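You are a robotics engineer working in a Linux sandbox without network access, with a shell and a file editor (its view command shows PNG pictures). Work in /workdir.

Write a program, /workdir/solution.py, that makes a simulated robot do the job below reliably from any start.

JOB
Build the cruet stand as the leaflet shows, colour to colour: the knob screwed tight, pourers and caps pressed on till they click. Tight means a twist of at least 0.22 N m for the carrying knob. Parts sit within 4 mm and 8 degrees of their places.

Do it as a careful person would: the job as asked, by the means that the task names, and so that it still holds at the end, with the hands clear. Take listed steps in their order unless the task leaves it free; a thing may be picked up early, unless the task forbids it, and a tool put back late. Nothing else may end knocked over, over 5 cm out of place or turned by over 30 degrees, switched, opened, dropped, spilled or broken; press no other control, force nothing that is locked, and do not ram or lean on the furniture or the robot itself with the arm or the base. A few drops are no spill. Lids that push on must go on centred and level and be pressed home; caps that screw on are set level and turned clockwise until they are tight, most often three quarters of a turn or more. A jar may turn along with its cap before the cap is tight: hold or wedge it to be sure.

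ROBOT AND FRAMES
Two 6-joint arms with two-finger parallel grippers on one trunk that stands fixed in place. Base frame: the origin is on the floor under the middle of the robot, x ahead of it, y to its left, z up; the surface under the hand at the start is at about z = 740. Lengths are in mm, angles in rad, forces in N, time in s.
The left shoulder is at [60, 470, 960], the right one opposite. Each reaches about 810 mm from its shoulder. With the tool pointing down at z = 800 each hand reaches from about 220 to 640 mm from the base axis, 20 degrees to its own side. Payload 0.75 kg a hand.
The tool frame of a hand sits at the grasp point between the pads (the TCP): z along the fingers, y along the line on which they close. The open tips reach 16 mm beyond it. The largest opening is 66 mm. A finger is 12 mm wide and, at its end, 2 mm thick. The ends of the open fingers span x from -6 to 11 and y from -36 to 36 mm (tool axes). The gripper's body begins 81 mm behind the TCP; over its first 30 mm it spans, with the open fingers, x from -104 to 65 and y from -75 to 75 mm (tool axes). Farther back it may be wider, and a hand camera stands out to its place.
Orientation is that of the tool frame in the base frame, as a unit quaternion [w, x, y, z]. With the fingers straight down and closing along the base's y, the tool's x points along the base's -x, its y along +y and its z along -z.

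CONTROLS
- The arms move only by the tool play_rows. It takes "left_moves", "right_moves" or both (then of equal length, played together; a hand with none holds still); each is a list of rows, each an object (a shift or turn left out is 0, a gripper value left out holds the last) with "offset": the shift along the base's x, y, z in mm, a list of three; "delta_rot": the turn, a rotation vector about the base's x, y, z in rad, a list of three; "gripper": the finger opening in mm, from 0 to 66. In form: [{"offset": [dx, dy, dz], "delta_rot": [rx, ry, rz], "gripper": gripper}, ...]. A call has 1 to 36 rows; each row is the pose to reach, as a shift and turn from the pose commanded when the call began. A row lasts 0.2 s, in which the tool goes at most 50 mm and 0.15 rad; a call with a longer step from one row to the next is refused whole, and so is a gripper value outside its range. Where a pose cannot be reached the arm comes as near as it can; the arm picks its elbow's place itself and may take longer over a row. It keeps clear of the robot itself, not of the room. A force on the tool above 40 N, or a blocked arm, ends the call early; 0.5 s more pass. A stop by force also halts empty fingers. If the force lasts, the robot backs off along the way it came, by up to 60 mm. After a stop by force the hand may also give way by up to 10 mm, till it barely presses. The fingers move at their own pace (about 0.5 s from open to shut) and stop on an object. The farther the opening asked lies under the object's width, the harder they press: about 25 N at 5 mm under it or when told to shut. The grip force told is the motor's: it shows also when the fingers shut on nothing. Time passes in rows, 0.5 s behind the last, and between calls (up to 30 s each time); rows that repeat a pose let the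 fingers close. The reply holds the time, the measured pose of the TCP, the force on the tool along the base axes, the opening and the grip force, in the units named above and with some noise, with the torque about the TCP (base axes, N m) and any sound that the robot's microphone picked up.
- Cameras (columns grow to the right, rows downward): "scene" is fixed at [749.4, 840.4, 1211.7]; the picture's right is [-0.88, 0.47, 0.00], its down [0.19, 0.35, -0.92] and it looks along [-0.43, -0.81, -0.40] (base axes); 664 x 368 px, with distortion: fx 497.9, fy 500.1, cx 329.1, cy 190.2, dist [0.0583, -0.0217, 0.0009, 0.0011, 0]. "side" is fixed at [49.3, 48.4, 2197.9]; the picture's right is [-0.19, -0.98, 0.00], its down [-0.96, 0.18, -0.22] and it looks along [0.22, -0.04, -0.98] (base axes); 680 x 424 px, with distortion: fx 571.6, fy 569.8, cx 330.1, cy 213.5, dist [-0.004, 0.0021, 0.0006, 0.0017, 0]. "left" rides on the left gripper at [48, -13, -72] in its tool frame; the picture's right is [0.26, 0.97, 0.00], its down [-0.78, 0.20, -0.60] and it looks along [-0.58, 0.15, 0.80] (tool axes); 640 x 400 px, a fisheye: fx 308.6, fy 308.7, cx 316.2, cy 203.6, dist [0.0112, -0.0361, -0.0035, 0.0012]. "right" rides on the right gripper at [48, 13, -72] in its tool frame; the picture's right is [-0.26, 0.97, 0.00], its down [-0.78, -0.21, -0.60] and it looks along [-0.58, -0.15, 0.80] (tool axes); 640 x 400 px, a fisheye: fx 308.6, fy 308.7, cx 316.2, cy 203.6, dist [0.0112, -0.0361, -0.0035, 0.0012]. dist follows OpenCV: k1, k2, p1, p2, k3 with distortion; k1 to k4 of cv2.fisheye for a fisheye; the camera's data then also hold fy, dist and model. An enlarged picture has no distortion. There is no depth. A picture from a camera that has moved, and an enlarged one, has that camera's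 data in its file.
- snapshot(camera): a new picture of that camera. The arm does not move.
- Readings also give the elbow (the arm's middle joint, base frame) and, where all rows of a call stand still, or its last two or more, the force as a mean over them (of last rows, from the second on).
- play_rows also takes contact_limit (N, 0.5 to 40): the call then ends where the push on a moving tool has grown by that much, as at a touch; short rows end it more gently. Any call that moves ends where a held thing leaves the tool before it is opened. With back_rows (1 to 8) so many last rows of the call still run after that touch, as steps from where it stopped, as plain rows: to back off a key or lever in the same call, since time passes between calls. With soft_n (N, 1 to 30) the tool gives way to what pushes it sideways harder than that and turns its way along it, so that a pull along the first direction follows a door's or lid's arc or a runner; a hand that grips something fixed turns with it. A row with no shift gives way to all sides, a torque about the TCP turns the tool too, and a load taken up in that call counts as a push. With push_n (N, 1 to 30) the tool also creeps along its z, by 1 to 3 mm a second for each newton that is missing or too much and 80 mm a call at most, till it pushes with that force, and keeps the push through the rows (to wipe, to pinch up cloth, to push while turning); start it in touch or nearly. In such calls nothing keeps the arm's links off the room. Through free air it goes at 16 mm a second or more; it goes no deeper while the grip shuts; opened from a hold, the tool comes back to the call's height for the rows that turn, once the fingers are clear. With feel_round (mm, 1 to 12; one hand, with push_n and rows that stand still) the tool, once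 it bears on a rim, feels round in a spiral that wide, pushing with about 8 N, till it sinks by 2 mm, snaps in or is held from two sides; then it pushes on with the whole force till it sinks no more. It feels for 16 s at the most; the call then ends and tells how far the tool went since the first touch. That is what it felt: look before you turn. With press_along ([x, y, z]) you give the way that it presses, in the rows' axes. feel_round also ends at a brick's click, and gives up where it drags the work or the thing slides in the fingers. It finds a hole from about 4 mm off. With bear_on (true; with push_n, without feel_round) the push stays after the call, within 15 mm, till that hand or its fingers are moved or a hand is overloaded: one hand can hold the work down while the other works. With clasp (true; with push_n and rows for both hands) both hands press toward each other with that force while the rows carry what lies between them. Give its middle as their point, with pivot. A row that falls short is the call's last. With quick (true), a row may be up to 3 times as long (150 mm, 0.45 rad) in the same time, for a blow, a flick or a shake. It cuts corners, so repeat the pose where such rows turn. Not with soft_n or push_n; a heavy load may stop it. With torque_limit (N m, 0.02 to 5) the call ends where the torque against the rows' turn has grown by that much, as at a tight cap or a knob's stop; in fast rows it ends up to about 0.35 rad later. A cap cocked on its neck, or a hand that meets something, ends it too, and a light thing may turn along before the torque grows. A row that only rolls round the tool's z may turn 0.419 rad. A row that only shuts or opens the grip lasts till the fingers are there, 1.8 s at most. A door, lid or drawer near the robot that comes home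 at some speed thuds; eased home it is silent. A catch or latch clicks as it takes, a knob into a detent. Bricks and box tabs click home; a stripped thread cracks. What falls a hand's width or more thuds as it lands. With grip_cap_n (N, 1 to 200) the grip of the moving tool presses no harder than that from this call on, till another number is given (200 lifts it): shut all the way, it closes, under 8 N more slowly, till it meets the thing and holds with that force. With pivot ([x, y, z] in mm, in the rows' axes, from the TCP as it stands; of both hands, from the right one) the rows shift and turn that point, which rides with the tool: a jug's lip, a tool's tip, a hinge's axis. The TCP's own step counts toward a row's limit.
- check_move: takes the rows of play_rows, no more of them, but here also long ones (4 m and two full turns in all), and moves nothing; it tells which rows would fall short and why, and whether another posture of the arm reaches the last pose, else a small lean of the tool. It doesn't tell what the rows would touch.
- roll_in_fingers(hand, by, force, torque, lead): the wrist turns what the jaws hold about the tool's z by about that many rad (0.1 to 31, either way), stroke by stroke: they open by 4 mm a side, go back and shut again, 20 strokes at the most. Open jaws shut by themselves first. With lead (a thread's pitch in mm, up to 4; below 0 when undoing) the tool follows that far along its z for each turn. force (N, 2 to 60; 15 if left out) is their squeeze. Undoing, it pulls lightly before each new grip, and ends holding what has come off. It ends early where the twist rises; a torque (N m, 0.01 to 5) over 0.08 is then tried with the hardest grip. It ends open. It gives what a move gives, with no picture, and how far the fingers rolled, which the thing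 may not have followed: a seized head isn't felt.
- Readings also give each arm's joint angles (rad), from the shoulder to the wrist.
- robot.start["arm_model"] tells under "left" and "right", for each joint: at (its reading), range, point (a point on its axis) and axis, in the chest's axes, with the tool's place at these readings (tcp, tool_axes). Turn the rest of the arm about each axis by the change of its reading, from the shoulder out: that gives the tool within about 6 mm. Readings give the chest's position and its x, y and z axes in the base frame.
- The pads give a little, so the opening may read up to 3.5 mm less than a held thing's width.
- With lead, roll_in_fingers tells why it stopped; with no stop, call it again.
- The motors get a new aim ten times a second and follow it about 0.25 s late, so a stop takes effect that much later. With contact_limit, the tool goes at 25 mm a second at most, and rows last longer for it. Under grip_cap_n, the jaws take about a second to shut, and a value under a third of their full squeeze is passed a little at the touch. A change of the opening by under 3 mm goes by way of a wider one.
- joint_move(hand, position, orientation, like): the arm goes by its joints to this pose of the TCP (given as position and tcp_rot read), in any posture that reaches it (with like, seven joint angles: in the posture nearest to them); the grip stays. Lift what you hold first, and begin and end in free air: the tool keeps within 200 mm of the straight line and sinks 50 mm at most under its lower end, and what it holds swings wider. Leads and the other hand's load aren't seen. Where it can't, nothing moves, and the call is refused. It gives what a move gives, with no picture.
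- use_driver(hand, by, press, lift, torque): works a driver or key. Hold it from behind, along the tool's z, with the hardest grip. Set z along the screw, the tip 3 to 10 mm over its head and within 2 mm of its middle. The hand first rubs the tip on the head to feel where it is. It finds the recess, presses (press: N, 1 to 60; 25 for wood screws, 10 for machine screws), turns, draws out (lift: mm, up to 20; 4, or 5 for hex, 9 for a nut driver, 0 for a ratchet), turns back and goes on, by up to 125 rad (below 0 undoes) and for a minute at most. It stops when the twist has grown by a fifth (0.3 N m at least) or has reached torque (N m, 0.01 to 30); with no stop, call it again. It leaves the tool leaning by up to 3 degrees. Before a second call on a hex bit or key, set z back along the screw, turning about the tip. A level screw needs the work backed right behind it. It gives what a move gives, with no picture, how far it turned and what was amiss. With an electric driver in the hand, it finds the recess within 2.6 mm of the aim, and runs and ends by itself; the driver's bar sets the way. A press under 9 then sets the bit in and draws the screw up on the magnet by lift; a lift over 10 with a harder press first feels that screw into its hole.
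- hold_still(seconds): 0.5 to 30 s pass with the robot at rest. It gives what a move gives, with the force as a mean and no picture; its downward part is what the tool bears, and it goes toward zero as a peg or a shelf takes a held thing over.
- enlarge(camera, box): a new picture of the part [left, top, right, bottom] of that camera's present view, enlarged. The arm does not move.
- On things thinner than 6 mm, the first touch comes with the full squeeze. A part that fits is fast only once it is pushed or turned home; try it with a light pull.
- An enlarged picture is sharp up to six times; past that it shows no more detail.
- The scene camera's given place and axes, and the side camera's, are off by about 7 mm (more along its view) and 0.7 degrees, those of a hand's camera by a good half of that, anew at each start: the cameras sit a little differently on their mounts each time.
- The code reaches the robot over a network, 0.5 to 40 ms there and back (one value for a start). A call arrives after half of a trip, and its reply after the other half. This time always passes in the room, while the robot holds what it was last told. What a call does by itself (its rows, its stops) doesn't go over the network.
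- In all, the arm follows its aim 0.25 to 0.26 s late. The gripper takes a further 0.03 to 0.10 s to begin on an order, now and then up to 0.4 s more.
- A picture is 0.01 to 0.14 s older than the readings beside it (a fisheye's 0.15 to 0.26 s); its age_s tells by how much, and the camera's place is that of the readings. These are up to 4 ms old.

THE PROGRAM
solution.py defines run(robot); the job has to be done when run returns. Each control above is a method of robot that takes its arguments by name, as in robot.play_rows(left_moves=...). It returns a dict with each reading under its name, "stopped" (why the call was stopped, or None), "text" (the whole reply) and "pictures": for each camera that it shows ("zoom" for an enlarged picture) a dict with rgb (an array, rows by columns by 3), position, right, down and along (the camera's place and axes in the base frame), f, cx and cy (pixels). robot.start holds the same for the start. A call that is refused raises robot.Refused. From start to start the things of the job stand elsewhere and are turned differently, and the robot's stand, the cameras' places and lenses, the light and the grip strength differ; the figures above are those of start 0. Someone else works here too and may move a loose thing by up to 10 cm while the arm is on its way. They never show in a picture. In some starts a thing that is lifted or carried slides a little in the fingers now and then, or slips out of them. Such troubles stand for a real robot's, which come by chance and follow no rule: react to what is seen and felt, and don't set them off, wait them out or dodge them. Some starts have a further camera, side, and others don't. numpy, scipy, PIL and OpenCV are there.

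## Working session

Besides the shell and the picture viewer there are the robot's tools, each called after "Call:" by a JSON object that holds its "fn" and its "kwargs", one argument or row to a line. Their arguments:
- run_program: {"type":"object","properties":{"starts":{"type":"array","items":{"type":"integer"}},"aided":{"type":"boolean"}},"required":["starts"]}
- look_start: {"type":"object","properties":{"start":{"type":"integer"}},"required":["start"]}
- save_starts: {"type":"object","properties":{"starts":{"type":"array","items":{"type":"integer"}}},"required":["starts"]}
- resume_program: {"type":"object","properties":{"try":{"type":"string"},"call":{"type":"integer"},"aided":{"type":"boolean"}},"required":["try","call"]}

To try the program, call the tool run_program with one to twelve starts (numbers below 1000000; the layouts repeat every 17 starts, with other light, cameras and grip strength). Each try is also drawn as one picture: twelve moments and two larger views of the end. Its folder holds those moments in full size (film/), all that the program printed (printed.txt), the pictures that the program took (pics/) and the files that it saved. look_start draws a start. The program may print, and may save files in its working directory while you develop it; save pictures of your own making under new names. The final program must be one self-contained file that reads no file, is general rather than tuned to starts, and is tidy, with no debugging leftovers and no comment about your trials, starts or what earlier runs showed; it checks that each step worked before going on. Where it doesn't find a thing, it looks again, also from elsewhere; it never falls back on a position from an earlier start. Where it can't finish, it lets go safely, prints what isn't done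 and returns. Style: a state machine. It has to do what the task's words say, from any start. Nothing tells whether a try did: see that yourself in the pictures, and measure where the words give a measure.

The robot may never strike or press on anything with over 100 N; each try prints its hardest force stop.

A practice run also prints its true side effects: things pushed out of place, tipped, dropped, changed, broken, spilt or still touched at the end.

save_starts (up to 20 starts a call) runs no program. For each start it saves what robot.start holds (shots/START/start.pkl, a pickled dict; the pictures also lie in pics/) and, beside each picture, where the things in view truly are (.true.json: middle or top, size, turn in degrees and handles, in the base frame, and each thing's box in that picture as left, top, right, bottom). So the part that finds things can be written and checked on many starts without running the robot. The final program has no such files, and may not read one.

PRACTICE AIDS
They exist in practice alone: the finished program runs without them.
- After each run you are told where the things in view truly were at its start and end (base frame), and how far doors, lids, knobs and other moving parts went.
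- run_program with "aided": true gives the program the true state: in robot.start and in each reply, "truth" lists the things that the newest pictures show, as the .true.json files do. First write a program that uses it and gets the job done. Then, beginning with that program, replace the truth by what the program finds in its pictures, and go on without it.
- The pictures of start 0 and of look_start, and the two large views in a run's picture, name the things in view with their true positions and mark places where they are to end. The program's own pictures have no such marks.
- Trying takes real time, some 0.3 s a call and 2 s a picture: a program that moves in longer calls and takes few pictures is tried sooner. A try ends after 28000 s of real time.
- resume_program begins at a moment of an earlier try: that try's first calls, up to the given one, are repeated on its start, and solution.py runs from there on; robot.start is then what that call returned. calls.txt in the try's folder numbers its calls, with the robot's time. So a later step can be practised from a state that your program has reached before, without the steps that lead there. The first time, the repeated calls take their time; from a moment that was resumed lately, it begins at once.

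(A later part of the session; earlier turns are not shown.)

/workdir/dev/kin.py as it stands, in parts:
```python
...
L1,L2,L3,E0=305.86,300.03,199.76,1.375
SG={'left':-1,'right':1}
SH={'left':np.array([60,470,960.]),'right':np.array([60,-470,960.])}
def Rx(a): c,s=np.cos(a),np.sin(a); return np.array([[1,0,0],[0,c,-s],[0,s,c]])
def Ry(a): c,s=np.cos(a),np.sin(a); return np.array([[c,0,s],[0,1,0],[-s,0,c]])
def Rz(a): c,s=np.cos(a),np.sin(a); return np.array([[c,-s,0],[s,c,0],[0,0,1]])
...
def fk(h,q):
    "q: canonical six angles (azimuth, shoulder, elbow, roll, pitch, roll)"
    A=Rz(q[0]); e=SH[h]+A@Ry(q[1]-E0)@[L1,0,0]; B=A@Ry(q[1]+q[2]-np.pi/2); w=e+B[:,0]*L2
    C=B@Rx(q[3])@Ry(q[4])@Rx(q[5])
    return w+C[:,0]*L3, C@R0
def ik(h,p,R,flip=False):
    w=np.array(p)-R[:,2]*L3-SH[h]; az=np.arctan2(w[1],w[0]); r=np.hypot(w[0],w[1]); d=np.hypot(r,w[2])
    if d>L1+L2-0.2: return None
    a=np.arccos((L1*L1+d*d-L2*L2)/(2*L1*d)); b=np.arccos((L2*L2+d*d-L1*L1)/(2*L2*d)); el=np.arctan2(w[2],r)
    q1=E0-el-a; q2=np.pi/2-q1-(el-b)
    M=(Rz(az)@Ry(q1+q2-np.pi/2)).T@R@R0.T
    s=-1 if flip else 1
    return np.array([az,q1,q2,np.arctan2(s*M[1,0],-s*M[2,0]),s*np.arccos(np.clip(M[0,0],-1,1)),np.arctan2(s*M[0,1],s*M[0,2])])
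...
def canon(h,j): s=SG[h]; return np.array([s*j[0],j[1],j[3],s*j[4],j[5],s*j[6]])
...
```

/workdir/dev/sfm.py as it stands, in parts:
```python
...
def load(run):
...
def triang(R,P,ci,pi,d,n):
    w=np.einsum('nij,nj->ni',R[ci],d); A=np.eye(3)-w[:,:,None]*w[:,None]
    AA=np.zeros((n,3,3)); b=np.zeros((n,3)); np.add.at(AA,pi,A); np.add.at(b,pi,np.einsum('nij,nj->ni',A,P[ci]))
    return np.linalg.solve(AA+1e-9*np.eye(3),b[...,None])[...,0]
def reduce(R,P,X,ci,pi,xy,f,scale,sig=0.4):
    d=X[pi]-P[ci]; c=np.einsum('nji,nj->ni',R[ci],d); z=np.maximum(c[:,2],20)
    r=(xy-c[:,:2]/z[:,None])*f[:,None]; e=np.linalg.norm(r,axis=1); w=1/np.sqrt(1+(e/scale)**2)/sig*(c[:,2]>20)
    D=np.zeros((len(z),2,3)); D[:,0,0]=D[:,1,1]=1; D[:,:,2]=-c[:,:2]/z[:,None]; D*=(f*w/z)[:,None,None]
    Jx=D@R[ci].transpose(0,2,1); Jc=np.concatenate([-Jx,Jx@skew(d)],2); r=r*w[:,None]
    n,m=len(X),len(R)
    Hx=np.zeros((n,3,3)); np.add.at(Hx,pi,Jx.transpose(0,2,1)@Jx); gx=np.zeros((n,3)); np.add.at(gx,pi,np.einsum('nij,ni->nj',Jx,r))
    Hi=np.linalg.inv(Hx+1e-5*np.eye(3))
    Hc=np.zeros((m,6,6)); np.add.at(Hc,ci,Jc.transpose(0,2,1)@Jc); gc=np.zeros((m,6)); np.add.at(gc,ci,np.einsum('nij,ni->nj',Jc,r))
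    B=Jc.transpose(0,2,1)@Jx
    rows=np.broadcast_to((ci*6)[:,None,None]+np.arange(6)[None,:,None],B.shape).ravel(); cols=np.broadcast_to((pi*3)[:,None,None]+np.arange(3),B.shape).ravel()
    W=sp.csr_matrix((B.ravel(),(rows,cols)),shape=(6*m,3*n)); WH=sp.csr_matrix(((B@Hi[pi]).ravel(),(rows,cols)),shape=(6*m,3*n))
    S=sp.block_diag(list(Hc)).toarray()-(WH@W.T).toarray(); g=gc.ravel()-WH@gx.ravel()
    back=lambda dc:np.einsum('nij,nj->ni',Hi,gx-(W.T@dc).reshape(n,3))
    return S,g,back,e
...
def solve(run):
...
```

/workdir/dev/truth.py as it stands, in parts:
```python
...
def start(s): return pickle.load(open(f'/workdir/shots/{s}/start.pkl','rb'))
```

```bash
cd /workdir/dev && cat > fitm.py <<'E'
from sfm import *
from scipy.optimize import minimize
def frames(h,q):
    A=Rz(q[0]); U=A@Ry(q[1]-E0); e=SH[h]+U[:,0]*L1; B=A@Ry(q[1]+q[2]-np.pi/2); w=e+B[:,0]*L2
    C=B@Rx(q[3]); D=C@Ry(q[4]); F=D@Rx(q[5])
    return [A,U,B,C,D,F],[SH[h],SH[h],e,w,w,w+F[:,0]*L3],[A[:,2],A[:,1],A[:,1],B[:,0],C[:,1],D[:,0]]
def grav(h,q):
    Fr,P,ax=frames(h,q); m=[(0.8,P[1]+Fr[1][:,0]*210,1),(0.75,P[2]+Fr[2][:,0]*180,2),(0.9,P[3]+Fr[4][:,0]*80,4)]
    return np.array([sum(np.cross(c-P[j],[0,0,-9.81*k])@ax[j]/1000 for k,c,l in m if l>=j) for j in range(6)])
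def feats(v,pc):
    Fr,P,ax=frames(v['h'],v['q']); q=v['q']; rot=lambda a,p:np.r_[np.cross(a,pc-p),a]; tr=lambda a:np.r_[a,0,0,0]
    J=[rot(ax[j],P[j])*1e-3 for j in range(6)]; g=grav(v['h'],q); G={}
    G['base_t']=[tr(a) for a in np.eye(3)]; G['base_r']=[rot(a,P[0])*1e-3 for a in np.eye(3)[:2]]
    G['cam_t']=[tr(a) for a in Fr[5].T]; G['cam_r']=[rot(a,pc)*1e-3 for a in Fr[5].T]
    for j in range(6):
        G[f'off{j}']=[J[j]]; G[f'gain{j}']=[J[j]*(q[j]-[SG[v['h']]*.7,.3,1.3,0,1.5,0][j])]; G[f'h1_{j}']=[J[j]*np.sin(q[j]),J[j]*np.cos(q[j])];G[f'h2_{j}']=[J[j]*np.sin(2*q[j]),J[j]*np.cos(2*q[j])]
        G[f'bl{j}']=[J[j]*v['dir'][j]]
    for j in (1,2,3,4): G[f'sag{j}']=[J[j]*g[j]]
    for j in (3,4): G[f'gsign{j}']=[J[j]*np.tanh(g[j]/.03)]
    G['link_t']=[tr(a) for k in (0,1,2,3,4) for a in Fr[k].T]; G['link_r']=[rot(a,P[k+1])*1e-3 for k in (0,1,2,3) for a in Fr[k].T]
    return G,J
D=[]
for run in ['004_start5','004_start1000','004_start2001']:
    V,R,P,S,X,cnt=pickle.load(open(f'sfm_{run}.pkl','rb')); n=len(V)
    Fs={}; Js=[]; y=[]
    for i,v in enumerate(V):
        v['dir']=np.sign(v['q']-V[i-1]['q'])
    # linearise about fitted joint offsets
    from scipy.optimize import least_squares
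    for h in SH:
        I=[i for i,v in enumerate(V) if v['h']==h]
        cp=np.mean([V[i]['tR'].T@(V[i]['p']-V[i]['tp']) for i in I],0); cR=Rot.from_matrix([V[i]['tR'].T@V[i]['R'] for i in I]).mean().as_matrix()
        print(h,cp,np.std([V[i]['tR'].T@(V[i]['p']-V[i]['tp']) for i in I],0),np.round(cR.T,4).tolist())
        dq=[]
        for i in I:
            v=V[i]; tR=v['R']@cR.T; qq=ik(h,v['p']-tR@cp,tR); dq.append(qq-v['q']); v['q']=qq
        print(' dq',np.mean(dq,0)*1e3,np.std(dq,0)*1e3)
        def res(x,i):
            p,T=fk(h,V[i]['q']+x[:6]); return np.r_[P[i]-p-T@cp-x[6:9],Rot.from_matrix(R[i]@(T@cR).T).as_rotvec()]
        x=least_squares(lambda x:np.concatenate([res(x,i)*[1,1,1,300,300,300] for i in I]),np.zeros(9),x_scale=[.01]*6+[1]*3).x; print(' off',x[:6]*1e3,x[6:]); x[6:]=0
        for i in I: V[i]['y']=res(x,i); V[i]['q']=V[i]['q']+x[:6]
    for i,v in enumerate(V):
        G,J=feats(v,P[i]); Js.append(J); y.append(v['y'])
        for k,c in G.items():
            F=Fs.setdefault(k,np.zeros((6*n,2*len(c)))); o=len(c)*(v['h']=='right'); F[6*i:6*i+6,o:o+len(c)]=np.array(c).T
    K={k:F@F.T for k,F in Fs.items()}
    for j in range(6): K[f'noise{j}']=sp.block_diag([np.outer(J[j],J[j]) for J in Js]).toarray()
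    W=np.tile([1/30**2]*3+[1/.1**2]*3,n)
    D.append((np.concatenate(y),K,np.linalg.inv(S+np.diag(W))*1.0,Fs))
keys=list(D[0][1])
sc=np.tile([1,1,1,300,300,300],60)
def nll(t):
    L=0; g=np.zeros(len(t))
    for y,K,C0,_ in D:
        C=C0+sum(np.exp(2*a)*K[k] for a,k in zip(t,keys)); Ci=np.linalg.inv(C); a=Ci@y; L+=.5*(y@a+np.linalg.slogdet(C)[1]); M=Ci-np.outer(a,a)
        g+=[np.exp(2*b)*(M*K[k]).sum() for b,k in zip(t,keys)]
    return L,g
r=minimize(nll,np.ones(len(keys)),jac=True,method='L-BFGS-B',bounds=[(-4,5)]*len(keys),options=dict(maxiter=60))
print(r.fun)
for a,k in zip(r.x,keys):
    if a>-1.5:
        s=''
        if k in D[0][3] and D[0][3][k].shape[1]<=6:
            for y,K,C0,Fs in D:
                C=C0+sum(np.exp(2*b)*K[kk] for b,kk in zip(r.x,keys)); s+=str(np.round(np.exp(2*a)*Fs[k].T@np.linalg.solve(C,y),1))
        print(k,round(np.exp(a),2),s)
E
time python3 fitm.py
```

```text
left [ 48.5  -12.83 -73.38] [0.28 0.22 0.21] [[0.2553, 0.9669, 0.0003], [-0.7759, 0.2051, -0.5966], [-0.5769, 0.1521, 0.8025]]
 dq [ 0.08 -0.61  0.74 -0.13 -0.76 -0.82] [0.57 1.15 1.88 0.8  1.01 0.78]
 off [ -7.22  21.19  -0.26  36.07 -31.12  85.98] [-9.35 -2.53  9.47]
right [ 48.72  13.02 -72.26] [0.21 0.29 0.2 ] [[-0.2566, 0.9665, -0.0002], [-0.7757, -0.206, -0.5965], [-0.5766, -0.1529, 0.8026]]
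 dq [ 0.16 -0.98  1.67  0.32 -0.96  0.91] [0.79 0.77 1.07 0.75 1.08 0.72]
 off [ 26.08  23.5   -3.12 -27.93  23.55 -39.97] [ 4.71 -2.58  7.43]
left [ 48.54 -12.88 -73.32] [0.31 0.31 0.18] [[0.2549, 0.967, -0.0006], [-0.7763, 0.2043, -0.5964], [-0.5765, 0.1525, 0.8027]]
 dq [ 0.07 -0.82  1.07 -0.02 -0.55 -0.97] [0.83 1.38 2.34 0.91 1.24 0.85]
 off [  1.87  17.62   4.51  28.25 -11.48  22.53] [-5.59 -4.85  4.91]
right [ 48.7   12.96 -72.3 ] [0.28 0.33 0.2 ] [[-0.257, 0.9664, -0.001], [-0.7751, -0.2068, -0.597], [-0.5771, -0.1527, 0.8022]]
 dq [-0.03 -1.01  1.73  0.38 -1.34  1.  ] [0.88 0.85 1.33 0.8  0.78 0.95]
 off [ 15.83  26.86  -2.94   3.13 -42.68  17.38] [-1.24 -8.74 14.36]
left [ 47.84 -12.49 -73.25] [0.24 0.22 0.17] [[0.2549, 0.967, -0.0001], [-0.7762, 0.2046, -0.5963], [-0.5766, 0.1521, 0.8027]]
 dq [ 0.39  0.3  -0.43 -0.11 -0.77 -0.13] [0.93 1.1  1.86 1.   0.84 0.89]
 off [ 6.41 10.54 -3.37 -6.16 23.36  3.56] [ 0.17 -3.32  5.81]
right [ 47.85  12.89 -72.08] [0.2  0.34 0.22] [[-0.2574, 0.9663, 0.0002], [-0.7755, -0.2064, -0.5967], [-0.5765, -0.1538, 0.8025]]
 dq [-0.07  0.49 -0.74  0.37 -0.47  0.4 ] [0.9  0.88 1.36 1.15 0.98 1.2 ]
 off [  9.96  10.55   4.65 -60.23 -16.56  20.2 ] [-3.74  2.02  2.85]
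-4209.004059772566
base_t 5.16 [-14.   -0.7   2.5   4.6   3.6   0.3][-6.5 -5.   1.3 -1.  -0.9  3.2][ 3.4 -3.2 -1.  -1.7 -0.4  2. ]
base_r 10.09 [ 7.1 21.1  0.5 13.2][ 2.7 12.4 -0.9  7.6][-1.1 10.4 -4.2  1.9]
cam_t 3.47 [ 1.3  1.3  6.9 -0.6  1.7 -1.5][ 3.6 -0.3  1.5 -2.3 -0.5 -0.1][ 1.2 -4.   2.1  9.   3.8  4.5]
cam_r 4.28 [ 1.5  7.4 -0.9 -0.9  1.8  1.1][ 0.6 -4.  -6.7  1.  -0.  -3.1][-2.2  6.9  1.6  7.3  1.7 -7.9]
off0 5.73 [ 0.1 -5.2][-0.5 -3.1][-5.6  8.6]
h1_0 0.54 [ 0.2 -0.5 -0.2 -0.2][ 0.2 -0.5  0.2 -0.6][ 0.7 -0.3  0.4  0. ]
off1 17.56 [-22.9 -18.3][-14.3 -19. ][-16.6 -11.9]
off2 4.32 [-7.5 -1.4][-6.3  2.3][-1.9 -1.8]
gain2 0.25 [-0.1 -0. ][-0.1 -0.3][-0.1 -0.2]
off3 10.64 [  6.  -16.7][14.3 -7.6][9.3 4.2]
gain3 0.23 [0.  0.1][0.  0.2][0.2 0. ]
off4 3.05 [-5.6  1.5][2.4 2.1][2.2 2.7]
gain4 0.26 [0.2 0.1][0.1 0.1][0.1 0. ]
off5 2.1 [ 1.  -0.3][-0.3 -0.9][-0.5  1.8]
sag4 0.94 [-1.6 -0.3][-0.2 -0. ][-0.6 -0. ]
link_r 0.39 
noise4 0.29 
real	0m11.978s
user	0m19.513s
sys	0m0.674s
```

```bash
cd /workdir/dev
cat > stiff.py <<'E'
import pickle
from kin import *
exec(open('fitm.py').read().split('def feats')[0].split('from scipy.optimize import minimize')[1])
for run in ['004_start5','004_start1000','004_start2001']:
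    st,log=pickle.load(open(f'/workdir/runs/{run}/log.pkl','rb')); cmd={}; D={'left':[],'right':[]}; prev={}
    for n,kw,r in log:
        if n=='joint_move': h=kw['hand']; prev[h]=cmd.get(h); cmd[h]=canon(h,kw['like'])
        elif n=='play_rows':
            h='left'; p,R=fk(h,cmd[h]); m=kw['left_moves'][-1]; cmd[h]=ik(h,p+m['offset'],Rot.from_rotvec(m['delta_rot']).as_matrix()@R)
        elif n!='hold_still': continue
        if prev[h] is None: continue
        q=canon(h,r[h+'_joint angles']); Fr,P,ax=frames(h,q)
        J=np.array([np.r_[np.cross(ax[j],P[5]-P[j])/1000,ax[j]] for j in range(6)])
        tau=J@np.r_[r[h+'_force'],r[h+'_moment']]
        G=np.array([[np.cross(Fr[k][:,0],[0,0,-1])@ax[j]*(k>=j) for k in (1,2,4)]+[np.cross(Fr[5][:,2],[0,0,-1])@ax[j]] for j in range(6)])
        D[h].append((n,q-cmd[h],tau,G,np.sign(cmd[h]-prev[h]),abs(cmd[h]-prev[h]),np.array(r[h+'_position'])-fk(h,q)[0]))
    for h in D:
        d=D[h]; e=np.array([x[1] for x in d]); tau=np.array([x[2] for x in d]); G=np.array([x[3] for x in d]); s=np.array([x[4] for x in d]); big=np.array([x[5] for x in d])>.06
        print(run,h,'tcp-fk',np.mean([x[6] for x in d],0))
        for j in range(6):
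            A=np.c_[e[:,j],G[:,j]]; x=np.linalg.lstsq(A,tau[:,j],rcond=1e-6)[0]
            o=f'  j{j} k {x[0]:.0f} g {x[1:]} res {np.std(tau[:,j]-A@x):.2f} |'
            for kind in ('joint_move','hold_still'):
                m=np.array([x[0]==kind for x in d])&big[:,j]; A=np.c_[s[m,j],G[m,j]]; x=np.linalg.lstsq(A,e[m,j]*1e3,rcond=1e-6)[0]
                o+=f' fr {x[0]:.1f} sag {x[1:]} res {np.std(e[m,j]*1e3-A@x):.1f} |'
            print(o)
E
python3 stiff.py
```

```text
004_start5 left tcp-fk [ 0.02 -0.08  0.  ]
  j0 k 54 g [0. 0. 0. 0.] res 0.51 | fr -4.6 sag [0. 0. 0. 0.] res 2.3 | fr -4.5 sag [0. 0. 0. 0.] res 1.9 |
  j1 k 0 g [ 1.93  0.25  0.56 -0.97] res 0.82 | fr -12.2 sag [21.82  6.21  1.13  1.71] res 2.8 | fr -10.9 sag [20.48  7.06  0.43  1.63] res 2.7 |
  j2 k 330 g [-0.   -1.52  0.5  -1.59] res 1.36 | fr -9.7 sag [-0.    7.93  7.51  0.35] res 3.2 | fr -7.3 sag [-0.    6.94  8.2   1.82] res 3.3 |
  j3 k 12 g [ 0.    0.    0.25 -0.16] res 0.14 | fr -3.3 sag [-0.    0.   13.56 -1.3 ] res 2.4 | fr -2.6 sag [ 0.    0.   10.46 -0.43] res 2.5 |
  j4 k 20 g [ 0.    0.    3.44 -1.43] res 1.68 | fr -2.2 sag [0.   0.   3.37 2.78] res 3.2 | fr -1.1 sag [0.   0.   2.78 3.03] res 3.0 |
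  j5 k 11 g [0.   0.   0.   0.01] res 0.05 | fr -6.6 sag [  0.     0.     0.   -10.13] res 2.7 | fr -5.5 sag [ 0.    0.    0.   -4.73] res 2.8 |
004_start5 right tcp-fk [-0.02  0.05 -0.06]
  j0 k 72 g [0. 0. 0. 0.] res 0.73 | fr -3.9 sag [0. 0. 0. 0.] res 0.9 | fr -3.7 sag [0. 0. 0. 0.] res 0.8 |
  j1 k -54 g [1.92 0.42 1.06 0.19] res 0.27 | fr -11.2 sag [17.93  8.21  2.73  0.94] res 2.3 | fr -9.8 sag [18.38  7.94  1.67  1.1 ] res 2.1 |
  j2 k 353 g [-0.   -3.35 -0.1   0.3 ] res 1.15 | fr -10.3 sag [ 0.    9.78  3.66 -0.09] res 2.7 | fr -7.3 sag [-0.   10.4  -1.13 -0.71] res 2.9 |
  j3 k 5 g [ 0.   -0.    0.48 -0.13] res 0.20 | fr -4.0 sag [0.   0.   5.59 2.53] res 2.2 | fr -2.3 sag [0.   0.   6.89 2.08] res 2.0 |
  j4 k -153 g [-0.    0.    0.01  0.39] res 2.28 | fr -2.3 sag [0.   0.   8.03 1.1 ] res 2.5 | fr -0.7 sag [0.   0.   7.83 0.86] res 2.4 |
  j5 k 12 g [ 0.    0.    0.   -0.05] res 0.05 | fr -7.4 sag [ 0.    0.    0.   -0.89] res 2.5 | fr -5.9 sag [0.   0.   0.   2.95] res 2.4 |
004_start1000 left tcp-fk [-0.01 -0.14  0.07]
  j0 k 58 g [0. 0. 0. 0.] res 0.51 | fr -3.6 sag [0. 0. 0. 0.] res 1.6 | fr -3.4 sag [0. 0. 0. 0.] res 1.3 |
  j1 k -5 g [ 2.    0.33  0.19 -0.86] res 0.83 | fr -12.2 sag [17.58  6.1   1.42  3.71] res 3.0 | fr -10.9 sag [18.38  6.93  3.83  1.9 ] res 3.1 |
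  j2 k 325 g [ 0.   -2.93  1.1  -0.02] res 1.36 | fr -11.4 sag [ 0.   11.56  7.82 -2.31] res 3.3 | fr -8.8 sag [0.   8.24 8.58 1.98] res 2.8 |
  j3 k 14 g [-0.    0.    0.22 -0.17] res 0.15 | fr -3.4 sag [-0.    0.   13.58  1.61] res 1.8 | fr -2.3 sag [-0.    0.   13.33  0.91] res 2.1 |
  j4 k -47 g [-0.    0.    3.57 -1.24] res 1.76 | fr -3.5 sag [-0.    0.    3.39  2.24] res 3.8 | fr -1.4 sag [0.   0.   3.6  1.82] res 2.8 |
  j5 k 12 g [0.   0.   0.   0.07] res 0.08 | fr -8.3 sag [  0.    0.    0.  -18.8] res 4.0 | fr -6.2 sag [  0.     0.     0.   -12.54] res 3.9 |
004_start1000 right tcp-fk [ 0.06 -0.   -0.03]
  j0 k 91 g [0. 0. 0. 0.] res 0.67 | fr -4.7 sag [0. 0. 0. 0.] res 1.7 | fr -3.7 sag [0. 0. 0. 0.] res 1.8 |
  j1 k -56 g [1.7  0.44 1.17 0.2 ] res 0.30 | fr -12.2 sag [18.1   7.66  2.76  0.92] res 2.3 | fr -10.5 sag [13.37  9.25 -0.19  1.68] res 2.0 |
  j2 k 334 g [-0.   -3.37 -0.32  0.29] res 0.97 | fr -11.2 sag [ 0.   10.84  4.95 -1.11] res 2.8 | fr -8.7 sag [ 0.   10.68  2.47 -0.94] res 2.2 |
  j3 k 17 g [-0.    0.    0.22 -0.09] res 0.23 | fr -4.0 sag [0.  0.  9.4 0.7] res 2.3 | fr -2.8 sag [-0.    0.   11.25  0.15] res 2.1 |
  j4 k -353 g [-0.    0.    3.99  0.29] res 1.95 | fr -3.7 sag [0.   0.   6.96 0.71] res 2.5 | fr -2.6 sag [0.   0.   7.52 1.13] res 2.5 |
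  j5 k 15 g [ 0.   0.   0.  -0.1] res 0.05 | fr -7.5 sag [0.  0.  0.  3.8] res 2.7 | fr -6.6 sag [0.   0.   0.   6.71] res 2.2 |
004_start2001 left tcp-fk [ 0.07 -0.12  0.09]
  j0 k 52 g [0. 0. 0. 0.] res 0.48 | fr -4.6 sag [0. 0. 0. 0.] res 2.1 | fr -4.5 sag [0. 0. 0. 0.] res 1.7 |
  j1 k 8 g [ 1.34  0.46  0.53 -1.16] res 0.72 | fr -12.1 sag [18.89  7.15  2.95  2.27] res 2.9 | fr -10.9 sag [20.04  7.29  3.81  1.18] res 2.9 |
  j2 k 301 g [-0.   -1.52  1.32 -1.75] res 1.37 | fr -8.1 sag [-0.   10.84  1.82 -2.15] res 3.9 | fr -5.6 sag [-0.    9.04  6.35 -0.79] res 3.9 |
  j3 k 13 g [-0.    0.    0.29 -0.29] res 0.15 | fr -3.1 sag [-0.    0.   14.42 -0.36] res 2.4 | fr -2.0 sag [0.   0.   9.28 1.38] res 2.2 |
  j4 k 43 g [-0.    0.    2.73 -1.42] res 1.56 | fr -2.0 sag [0.   0.   7.08 2.02] res 3.6 | fr -0.3 sag [-0.    0.    7.07  1.94] res 3.7 |
  j5 k 12 g [ 0.    0.    0.   -0.03] res 0.07 | fr -7.7 sag [ 0.    0.    0.   -9.77] res 2.7 | fr -6.2 sag [  0.     0.     0.   -11.29] res 3.1 |
004_start2001 right tcp-fk [0.12 0.08 0.06]
  j0 k 89 g [0. 0. 0. 0.] res 0.66 | fr -2.8 sag [0. 0. 0. 0.] res 1.8 | fr -2.4 sag [0. 0. 0. 0.] res 1.2 |
  j1 k -40 g [1.29 0.41 0.52 0.21] res 0.26 | fr -12.3 sag [18.12 10.05  0.15 -0.5 ] res 1.9 | fr -10.5 sag [16.23 10.27 -2.7   0.05] res 2.1 |
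  j2 k 348 g [ 0.   -2.92 -2.3  -0.05] res 1.06 | fr -10.0 sag [-0.    8.31  5.29  1.23] res 2.4 | fr -7.1 sag [0.   8.84 6.93 0.44] res 2.4 |
  j3 k 21 g [-0.    0.    0.17 -0.14] res 0.18 | fr -2.6 sag [ 0.    0.   10.88  1.55] res 2.6 | fr -2.0 sag [0.   0.   9.34 1.47] res 2.1 |
  j4 k -209 g [0.   0.   0.16 0.51] res 2.09 | fr -3.5 sag [0.   0.   3.12 2.81] res 2.4 | fr -1.5 sag [0.   0.   1.56 1.87] res 2.3 |
  j5 k 15 g [ 0.    0.    0.   -0.06] res 0.05 | fr -7.6 sag [0.   0.   0.   2.28] res 2.7 | fr -5.7 sag [0.   0.   0.   1.18] res 2.6 |
```

```bash
mkdir -p /workdir/src && cd /workdir/src && cat > a_head.py <<'E'
"""Builds the cruet stand with two arms, by the pictures of the two hand cameras."""

import itertools
from dataclasses import dataclass, field
from functools import cached_property

import cv2
import numpy as np
from scipy import ndimage, sparse
from scipy.spatial import cKDTree
from scipy.spatial.transform import Rotation

# --------------------------------------------------------------------------- geometry

TABLE_Z = 740.0
UP = np.array([0.0, 0.0, 1.0])


def unit(v):
    return v / np.maximum(np.linalg.norm(v, axis=-1, keepdims=True), 1e-12)


def norm(v):
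    return np.linalg.norm(v, axis=-1)


def rot_x(a):
    c, s = np.cos(a), np.sin(a)
    return np.array([[1, 0, 0], [0, c, -s], [0, s, c]])


def rot_y(a):
    c, s = np.cos(a), np.sin(a)
    return np.array([[c, 0, s], [0, 1, 0], [-s, 0, c]])


def rot_z(a):
    c, s = np.cos(a), np.sin(a)
    return np.array([[c, -s, 0], [s, c, 0], [0, 0, 1]])


def rot_of(vector):
    return cv2.Rodrigues(np.array(vector, float))[0]


def vector_of(rot):
    return Rotation.from_matrix(rot).as_rotvec()


def rot_between(a, b):
    """The smallest turn that takes the direction a to the direction b."""
    axis = np.cross(a, b)
    if norm(axis) < 1e-9:
        return np.eye(3) if np.dot(a, b) > 0 else rot_x(np.pi)
    return rot_of(unit(axis) * np.arctan2(norm(axis), np.dot(a, b)))


def angle_between(a, b):
    return np.arctan2(norm(np.cross(a, b)), np.dot(a, b))


def frame(position=(0, 0, 0), rot=None):
    pose = np.eye(4)
    pose[:3, 3] = position
    if rot is not None:
        pose[:3, :3] = rot
    return pose


def inverse(pose):
    return frame(-pose[:3, 3] @ pose[:3, :3], pose[:3, :3].T)


def apply(pose, points):
    return np.asarray(points) @ pose[:3, :3].T + pose[:3, 3]


def shifted(pose, offset):
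    return frame(pose[:3, 3] + offset, pose[:3, :3])


def turned(pose, rot, about):
    """The pose after a turn (base axes) about a point."""
    return frame(about + rot @ (pose[:3, 3] - about), rot @ pose[:3, :3])


def skew(v):
    """Cross-product matrices of a stack of vectors."""
    return np.cross(np.eye(3), v[..., None, :])


def ring(radius, z, count):
    a = (np.arange(count) + 0.5) * 2 * np.pi / count
    return np.c_[radius * np.cos(a), radius * np.sin(a), np.full(count, float(z))]


E
cat > b_arm.py <<'E'
# --------------------------------------------------------------------------- the arms

UPPER_ARM, FOREARM, HAND_LENGTH = 305.86, 300.03, 199.76
UPPER_ARM_RISE = 1.375
WRIST_TO_TOOL = np.array([[0.0, 0, 1], [0, 1, 0], [-1, 0, 0]])
JOINT_LOW = np.array([-3.0, -1.75, 0.45, -3.0, 0.25, -3.0])
JOINT_HIGH = np.array([3.0, 1.19, 3.0, 3.0, 2.15, 3.0])
JOINT_PLAY = np.array([4.2, 12.0, 10.0, 3.4, 2.5, 7.5]) * 1e-3  # rad of aim lost to friction
OPEN = 66.0


def tool_rot(heading, lean, flipped=False):
    """Tool axes with level jaws; the fingers lean from straight down toward the heading."""
    upright = np.diag([1.0, -1.0, -1.0] if flipped else [-1.0, 1.0, -1.0])
    return rot_z(heading) @ rot_y(-lean) @ upright


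def camera_pose(picture):
    axes = np.array([picture["right"], picture["down"], picture["along"]], float).T
    return frame(picture["position"], Rotation.from_matrix(axes).as_matrix())


class Arm:
    """Kinematics, calibration and last known state of one arm."""

    def __init__(self, name, start):
        self.name = name
        self.side = 1 if name == "left" else -1
        self.shoulder = np.array([60.0, 470.0 * self.side, 960.0])
        self.signs = np.array([-self.side, 1, 1, -self.side, 1, -self.side])
        self.lens = start["pictures"][name]
        self.offsets = np.zeros(6)  # true joint angles minus their readings
        self.mount_error = np.eye(4)  # true camera pose in the frame of the told one
        self.held = None
        self.read(start)
        self.told_mount = inverse(self.fk(self.reading)) @ camera_pose(self.lens)
        self.aim = self.reading - self.sag(self.reading)

    def read(self, reply):
        """Blend the coarse joint readings with the finer reading of the tool's pose."""
        coarse = np.delete(reply[self.name + "_joint angles"], 2) * self.signs
        tool = self.fk(coarse)
        rot = Rotation.from_quat(np.roll(reply[self.name + "_tcp_rot"], -1)).as_matrix()
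        miss = np.r_[reply[self.name + "_position"] - tool[:3, 3], vector_of(rot @ tool[:3, :3].T)]
        weight = np.array([5.0] * 3 + [1500.0] * 3)
        jac = self.jacobian(coarse) * weight[:, None]
        self.reading = coarse + np.linalg.solve(jac.T @ jac + np.eye(6) * 1800.0**2,
                                                jac.T @ (miss * weight))
        self.opening = reply[self.name + "_opening"]
        self.grip_force = reply[self.name + "_gripper_force"]

    @property
    def q(self):
        return self.reading + self.offsets

    @property
    def tool(self):
        return self.fk(self.q)

    @property
    def mount(self):
        return self.told_mount @ self.mount_error

    def chain(self, q):
        """Elbow, wrist, the six joint axes and the tool's pose."""
        waist = rot_z(q[0])
        elbow = self.shoulder + waist @ rot_y(q[1] - UPPER_ARM_RISE)[:, 0] * UPPER_ARM
        forearm = waist @ rot_y(q[1] + q[2] - np.pi / 2) @ rot_x(q[3])
        wrist = elbow + forearm[:, 0] * FOREARM
        hand = forearm @ rot_y(q[4]) @ rot_x(q[5])
        axes = np.array([UP, waist[:, 1], waist[:, 1], forearm[:, 0], forearm[:, 1], hand[:, 0]])
        return elbow, wrist, axes, frame(wrist + hand[:, 0] * HAND_LENGTH, hand @ WRIST_TO_TOOL)

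    def fk(self, q):
        return self.chain(q)[3]

    def jacobian(self, q, point=None):
        """Shift and turn of a point that rides with the tool, for each joint."""
        elbow, wrist, axes, tool = self.chain(q)
        pivots = np.array([self.shoulder, self.shoulder, elbow, wrist, wrist, wrist])
        point = tool[:3, 3] if point is None else point
        return np.c_[np.cross(axes, point - pivots), axes].T

    def ik(self, tool):
        """Joint angles for a tool pose, or None where it is out of comfortable reach."""
        wrist = tool[:3, 3] - tool[:3, 2] * HAND_LENGTH - self.shoulder
        span = np.sqrt(wrist @ wrist)
        if not 150 < span < UPPER_ARM + FOREARM:
            return None
        heading, rise = np.arctan2(wrist[1], wrist[0]), np.arcsin(wrist[2] / span)
        upper = np.arccos((UPPER_ARM**2 + span**2 - FOREARM**2) / (2 * UPPER_ARM * span))
        lower = np.arccos((FOREARM**2 + span**2 - UPPER_ARM**2) / (2 * FOREARM * span))
        shoulder = UPPER_ARM_RISE - rise - upper
        m = (rot_z(heading) @ rot_y(lower - rise)).T @ tool[:3, :3] @ WRIST_TO_TOOL.T
        q = np.array([heading, shoulder, np.pi / 2 - shoulder - rise + lower,
                      np.arctan2(m[1, 0], -m[2, 0]), np.arccos(min(1.0, max(-1.0, m[0, 0]))),
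                      np.arctan2(m[0, 1], m[0, 2])])
        reading = q - self.offsets
        return q if (reading > JOINT_LOW).all() and (reading < JOINT_HIGH).all() else None

    def sag(self, q):
        """How far the arm's weight pulls each joint from its aim."""
        elbow, wrist, axes, tool = self.chain(q)
        links = unit(np.array([elbow - self.shoulder, wrist - elbow, tool[:3, 2]]))
        levers = axes @ np.cross(links, -UP).T
        give = np.array([[0, 0, 0], [18.5, 7.5, 2], [0, 10, 5], [0, 0, 11], [0, 0, 5], [0, 0, 0]])
        return (levers * give).sum(1) * 1e-3


E
cat > c_view.py <<'E'
# --------------------------------------------------------------------------- pictures


class View:
    """An enlarged (pinhole) picture of a hand camera."""

    def __init__(self, arm, picture):
        self.arm = arm
        self.rgb = np.ascontiguousarray(picture["rgb"])
        self.f = picture["f"]
        self.centre = np.array([picture["cx"], picture["cy"]])
        self.told_pose = camera_pose(picture)
        self.reading = arm.reading.copy()
        self.opening = arm.opening
        self.relocate()

    def relocate(self):
        """Work out the camera's true pose by the arm's present calibration."""
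        arm = self.arm
        correction = arm.fk(self.reading + arm.offsets) @ inverse(arm.fk(self.reading))
        self.pose = correction @ self.told_pose @ arm.mount_error
        self.eye = self.pose[:3, 3]
        self.tool = self.pose @ inverse(arm.mount)

    def project(self, points):
        """Pixels and depths of base-frame points."""
        local = (points - self.eye) @ self.pose[:3, :3]
        depth = np.maximum(local[..., 2], 1e-3)
        return local[..., :2] * (self.f / depth)[..., None] + self.centre, depth

    def rays(self, pixels):
        local = np.c_[(pixels - self.centre) / self.f, np.ones(len(pixels))]
        return unit(local) @ self.pose[:3, :3].T


def fisheye_pixels(lens, local):
    """Where camera-frame points fall in the plain picture of a hand camera."""
    theta = np.arctan2(norm(local[:, :2]), local[:, 2])
    bent = theta * (1 + sum(k * theta ** (2 * i + 2) for i, k in enumerate(lens["dist"])))
    return unit(local[:, :2]) * bent[:, None] * lens["f"] + [lens["cx"], lens["cy"]]


# --------------------------------------------------------------------------- calibration

OFFSET_SPREAD = np.array([0.02, 0.02, 0.02, 0.05, 0.05, 0.06])
MOUNT_SPREAD = np.array([4.0, 4.0, 4.0, 0.005, 0.005, 0.005])


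def feature_tracks(views):
    """Points seen in several views: arrays of view number, point number, pixel and weight."""
    sift = cv2.SIFT_create(2000, contrastThreshold=0.008, enable_precise_upscale=True)
    pixels, sizes, descriptors = [], [], []
    for view in views:
        grey = cv2.cvtColor(view.rgb, cv2.COLOR_RGB2GRAY)
        keys, found = sift.detectAndCompute(grey, view.clear_mask)
        pixels.append(np.array([k.pt for k in keys]))
        sizes.append(np.array([k.size for k in keys]))
        descriptors.append(np.sqrt(found / found.sum(1, keepdims=True)))
    first = np.r_[0, np.cumsum([len(p) for p in pixels])]
    links = []
    for i, j in itertools.combinations(range(len(views)), 2):
        alike = descriptors[i] @ descriptors[j].T
        a, b = np.arange(len(alike)), alike.argmax(1)
        best, mutual = alike[a, b], alike.argmax(0)[b] == a
        alike[a, b] = 0
        good = mutual & (1 - best < 0.64 * (1 - alike.max(1)))
        if good.sum() < 25:
            continue
        a, b = a[good], b[good]
        _, agree = cv2.findEssentialMat((pixels[i][a] - views[i].centre) / views[i].f,
                                        (pixels[j][b] - views[j].centre) / views[j].f,
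                                        np.eye(3), cv2.USAC_FAST, 0.999, 1 / views[i].f)
        if agree is not None and agree.sum() >= 20:
            links.append(np.c_[a + first[i], b + first[j]][agree.ravel() > 0])
    links = np.vstack(links)
    graph = sparse.coo_matrix((np.ones(len(links)), links.T), shape=(first[-1],) * 2)
    track = sparse.csgraph.connected_components(graph, directed=False)[1]
    seen_in = np.repeat(np.arange(len(views)), np.diff(first))
    length = np.bincount(track)
    distinct = np.bincount(np.unique(np.c_[track, seen_in], axis=0)[:, 0])
    keep = ((length >= 3) & (length == distinct))[track]
    return (seen_in[keep], np.unique(track[keep], return_inverse=True)[1],
            np.vstack(pixels)[keep], 1 / np.maximum(1, np.concatenate(sizes)[keep] / 4))


def sum_by(index, values):
    total = np.zeros((index.max() + 1,) + values.shape[1:])
    np.add.at(total, index, values)
    return total


def calibrate(arms, views):
    """Bundle adjustment of the joint offsets and camera mounts. Returns the error in pixels."""
    seen_in, track, pixels, trust = feature_tracks(views)
    focal = np.array([v.f for v in views])[seen_in]
    plane = (pixels - np.array([v.centre for v in views])[seen_in]) / focal[:, None]
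    prior = np.tile(np.r_[OFFSET_SPREAD, MOUNT_SPREAD], len(arms)) ** -2.0
    unknowns = np.zeros(12 * len(arms))
    for tolerance in (30, 20, 10, 5, 3, 2, 1, 1, 0.5, 0.5, 0.5, 0.5):
        effects = np.zeros((len(views), 6, len(unknowns)))
        for arm, own in zip(arms, unknowns.reshape(-1, 12)):
            arm.offsets, arm.mount_error = own[:6].copy(), frame(own[6:9], rot_of(own[9:]))
        for view, effect in zip(views, effects):
            view.relocate()
            k = 12 * arms.index(view.arm)
            effect[:, k:k + 6] = view.arm.jacobian(view.reading + view.arm.offsets, view.eye)
            effect[:3, k + 6:k + 9] = effect[3:, k + 9:k + 12] = view.pose[:3, :3]
        poses = np.array([v.pose for v in views])[seen_in]
        rots, eyes = poses[:, :3, :3], poses[:, :3, 3]
        if tolerance > 2:
            rays = np.einsum("nij,nj->ni", rots, unit(np.c_[plane, np.ones(len(plane))]))
            across = np.eye(3) * (1 + 1e-9) - rays[:, :, None] * rays[:, None]
            points = np.linalg.solve(sum_by(track, across),
                                     sum_by(track, across @ eyes[..., None]))[..., 0]
        sight = points[track] - eyes
        local = np.einsum("nji,nj->ni", rots, sight)
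        depth = np.maximum(local[:, 2], 50)
        miss = (plane - local[:, :2] / depth[:, None]) * (focal * trust)[:, None]
        weight = (local[:, 2] > 50) / np.sqrt(1 + (norm(miss) / tolerance) ** 2) / 0.4
        lens = np.zeros((len(depth), 2, 3))
        lens[:, 0, 0] = lens[:, 1, 1] = 1
        lens[:, :, 2] = -local[:, :2] / depth[:, None]
        by_point = lens @ rots.swapaxes(1, 2) * (focal * trust * weight / depth)[:, None, None]
        by_arm = np.concatenate([-by_point, by_point @ skew(sight)], 2) @ effects[seen_in]
        rows = np.concatenate([by_arm, (miss * weight[:, None])[..., None]], 2)
        coupling = sum_by(track, by_point.swapaxes(1, 2) @ rows)
        response = np.linalg.solve(
            sum_by(track, by_point.swapaxes(1, 2) @ by_point) + 1e-5 * np.eye(3), coupling)
        normal = np.einsum("nki,nkj->ij", rows, rows) - np.einsum("nki,nkj->ij", coupling, response)
        step = np.linalg.solve(normal[:-1, :-1] + np.diag(prior), normal[:-1, -1] - prior * unknowns)
        unknowns += step
        points = points + np.clip(response @ np.r_[-step, 1], -100, 100)
    calibrate.dbg = points, np.linalg.inv(normal[:-1, :-1] + np.diag(prior)), unknowns  # DEV
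    return np.median(norm(miss))


E
cd ../dev && cat > tcal.py <<'E'
import pickle,time
for f in ('a_head','b_arm','c_view'): exec(open(f'../src/{f}.py').read())
np.set_printoptions(precision=2,suppress=True,linewidth=200)
def load(run):
    st,log=pickle.load(open(f'/workdir/runs/{run}/log.pkl','rb')); A={h:Arm(h,st) for h in('left','right')}; V=[]
    for n,kw,r in log:
        if 'left_position' in r:
            for a in A.values(): a.read(r)
        if n=='enlarge' and kw['camera'] in A: V.append(View(A[kw['camera']],r['pictures']['zoom']))
    for a in A.values():
        m=cv2.erode((np.percentile([v.rgb.max(2) for v in V if v.arm is a],75,axis=0)>105).astype(np.uint8),np.ones((17,17)))
        for v in V:
            if v.arm is a: v.clear_mask=m
    return list(A.values()),V
if __name__=='__main__':
  for run in ['004_start5','004_start1000','004_start2001']:
    arms,V=load(run); ref=None
    for sub,dc in ((V,0),(V,.5),(V,-.5),(V[::3],0),(V[1::4],0)):
        for v in V: v.centre+=dc
        t=time.time(); e=calibrate(arms,sub); X,C,u=calibrate.dbg
        for v in V: v.relocate(); v.centre-=dc
        P=np.array([v.tool[:3,3] for v in V])
        if ref is None: ref=P; print((u*np.tile([1e3]*6+[1]*3+[1e3]*3,2)).reshape(2,-1))
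        m=(abs(X[:,2]-740)<3); c=np.array([740,0,0])
        for it in range(5):
            A=np.c_[np.ones(len(X)),(X[:,0]-450)/1000,X[:,1]/1000]; c=np.linalg.lstsq(A[m],X[m,2],rcond=None)[0]; m=abs(X[:,2]-A@c)<1.2
        print(run,len(sub),dc,round(e,4),round(time.time()-t,1),'plane',c,m.sum(),'dtool',np.sqrt(((P-ref)**2).mean(0)),(np.sqrt(np.diag(C))*np.tile([1e3]*6+[1]*3+[1e3]*3,2))[:12])
E
python3 tcal.py
```

```text
[[-31.44   6.62  -9.79  42.78 -37.99  85.39  -1.07   5.51   5.85   9.64   0.47   3.42]
 [  1.72   3.27  -4.67 -44.44  25.29 -43.46   1.62  -1.43  -1.53   1.7   -1.14   2.06]]
004_start5 60 0 0.28 42.4 plane [741.01   1.09   1.25] 932 dtool [0. 0. 0.] [0.08 0.15 0.18 0.04 0.14 4.89 0.21 0.07 0.04 0.11 2.88 3.95]
004_start5 60 0.5 0.2846 41.7 plane [741.01   0.76   1.43] 937 dtool [0.04 0.08 0.08] [0.08 0.15 0.18 0.04 0.14 4.89 0.21 0.07 0.04 0.11 2.89 3.95]
004_start5 60 -0.5 0.2781 44.9 plane [741.01   1.32   1.07] 932 dtool [0.03 0.07 0.07] [0.08 0.15 0.18 0.04 0.14 4.89 0.21 0.07 0.04 0.11 2.88 3.95]
004_start5 20 0 0.213 7.7 plane [741.12  -1.78   3.5 ] 200 dtool [0.05 0.1  0.3 ] [0.23 0.41 0.43 0.09 0.38 4.97 0.24 0.21 0.14 0.27 2.93 4.02]
004_start5 15 0 0.1746 4.1 plane [743.66   0.14   0.23] 105 dtool [0.6  0.47 1.57] [0.41 0.58 0.72 0.08 0.49 4.98 0.34 0.31 0.17 0.48 2.93 4.02]
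[[ -8.01   9.27  -2.85  42.46 -10.81  23.38  -1.16  -0.9    4.3   -0.78  -4.63  -4.26]
 [  8.02   5.88  -0.65  -4.45 -40.82  14.63  -0.18   1.13  -1.67  -1.44  -4.4    0.52]]
004_start1000 60 0 0.2923 55.2 plane [737.81  -2.27   1.71] 626 dtool [0. 0. 0.] [0.07 0.12 0.15 0.03 0.12 4.85 0.24 0.05 0.03 0.09 2.9  3.88]
004_start1000 60 0.5 0.2995 56.7 plane [737.88  -1.79   0.95] 593 dtool [0.04 0.06 0.06] [0.07 0.12 0.15 0.03 0.12 4.85 0.24 0.05 0.03 0.09 2.9  3.88]
004_start1000 60 -0.5 0.2924 49.4 plane [737.83  -2.61   1.93] 624 dtool [0.04 0.05 0.05] [0.07 0.12 0.15 0.03 0.12 4.85 0.24 0.05 0.03 0.09 2.89 3.88]
004_start1000 20 0 0.201 7.5 plane [739.44  -4.49   1.57] 97 dtool [0.42 0.36 1.15] [0.19 0.29 0.28 0.06 0.27 4.97 0.25 0.14 0.09 0.19 2.97 3.98]
004_start1000 15 0 0.1805 3.6 plane [739.74   1.74  -3.54] 61 dtool [0.77 0.48 1.49] [0.34 0.44 0.52 0.05 0.34 4.96 0.3  0.2  0.12 0.36 2.97 3.96]
[[  2.65   0.44  -6.41   3.28  24.06   3.9   -4.85   0.78   1.96   8.17   5.54  -0.57]
 [ 24.22  -3.63   2.23 -55.85 -13.39  30.18   4.62  -3.08   9.43  -0.99  -6.44  -5.45]]
004_start2001 60 0 0.2656 51.1 plane [741.61   2.38   3.57] 1128 dtool [0. 0. 0.] [0.07 0.12 0.14 0.03 0.11 4.82 0.23 0.06 0.04 0.09 2.84 3.89]
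004_start2001 60 0.5 0.2732 58.8 plane [741.62   2.11   3.41] 1101 dtool [0.03 0.07 0.07] [0.07 0.12 0.14 0.03 0.12 4.83 0.23 0.06 0.04 0.09 2.85 3.89]
004_start2001 60 -0.5 0.2662 68.4 plane [741.62   2.73   3.6 ] 1128 dtool [0.04 0.06 0.08] [0.07 0.12 0.14 0.03 0.11 4.83 0.24 0.06 0.04 0.09 2.84 3.9 ]
004_start2001 20 0 0.1728 10.3 plane [742.66   2.09   3.14] 143 dtool [0.15 0.29 0.5 ] [0.23 0.36 0.38 0.06 0.35 4.95 0.26 0.19 0.12 0.24 2.92 3.99]
004_start2001 15 0 0.1729 4.8 plane [742.33   0.98   6.44] 101 dtool [0.34 0.41 0.67] [0.38 0.51 0.57 0.05 0.37 4.97 0.34 0.29 0.14 0.44 2.93 4.02]
```

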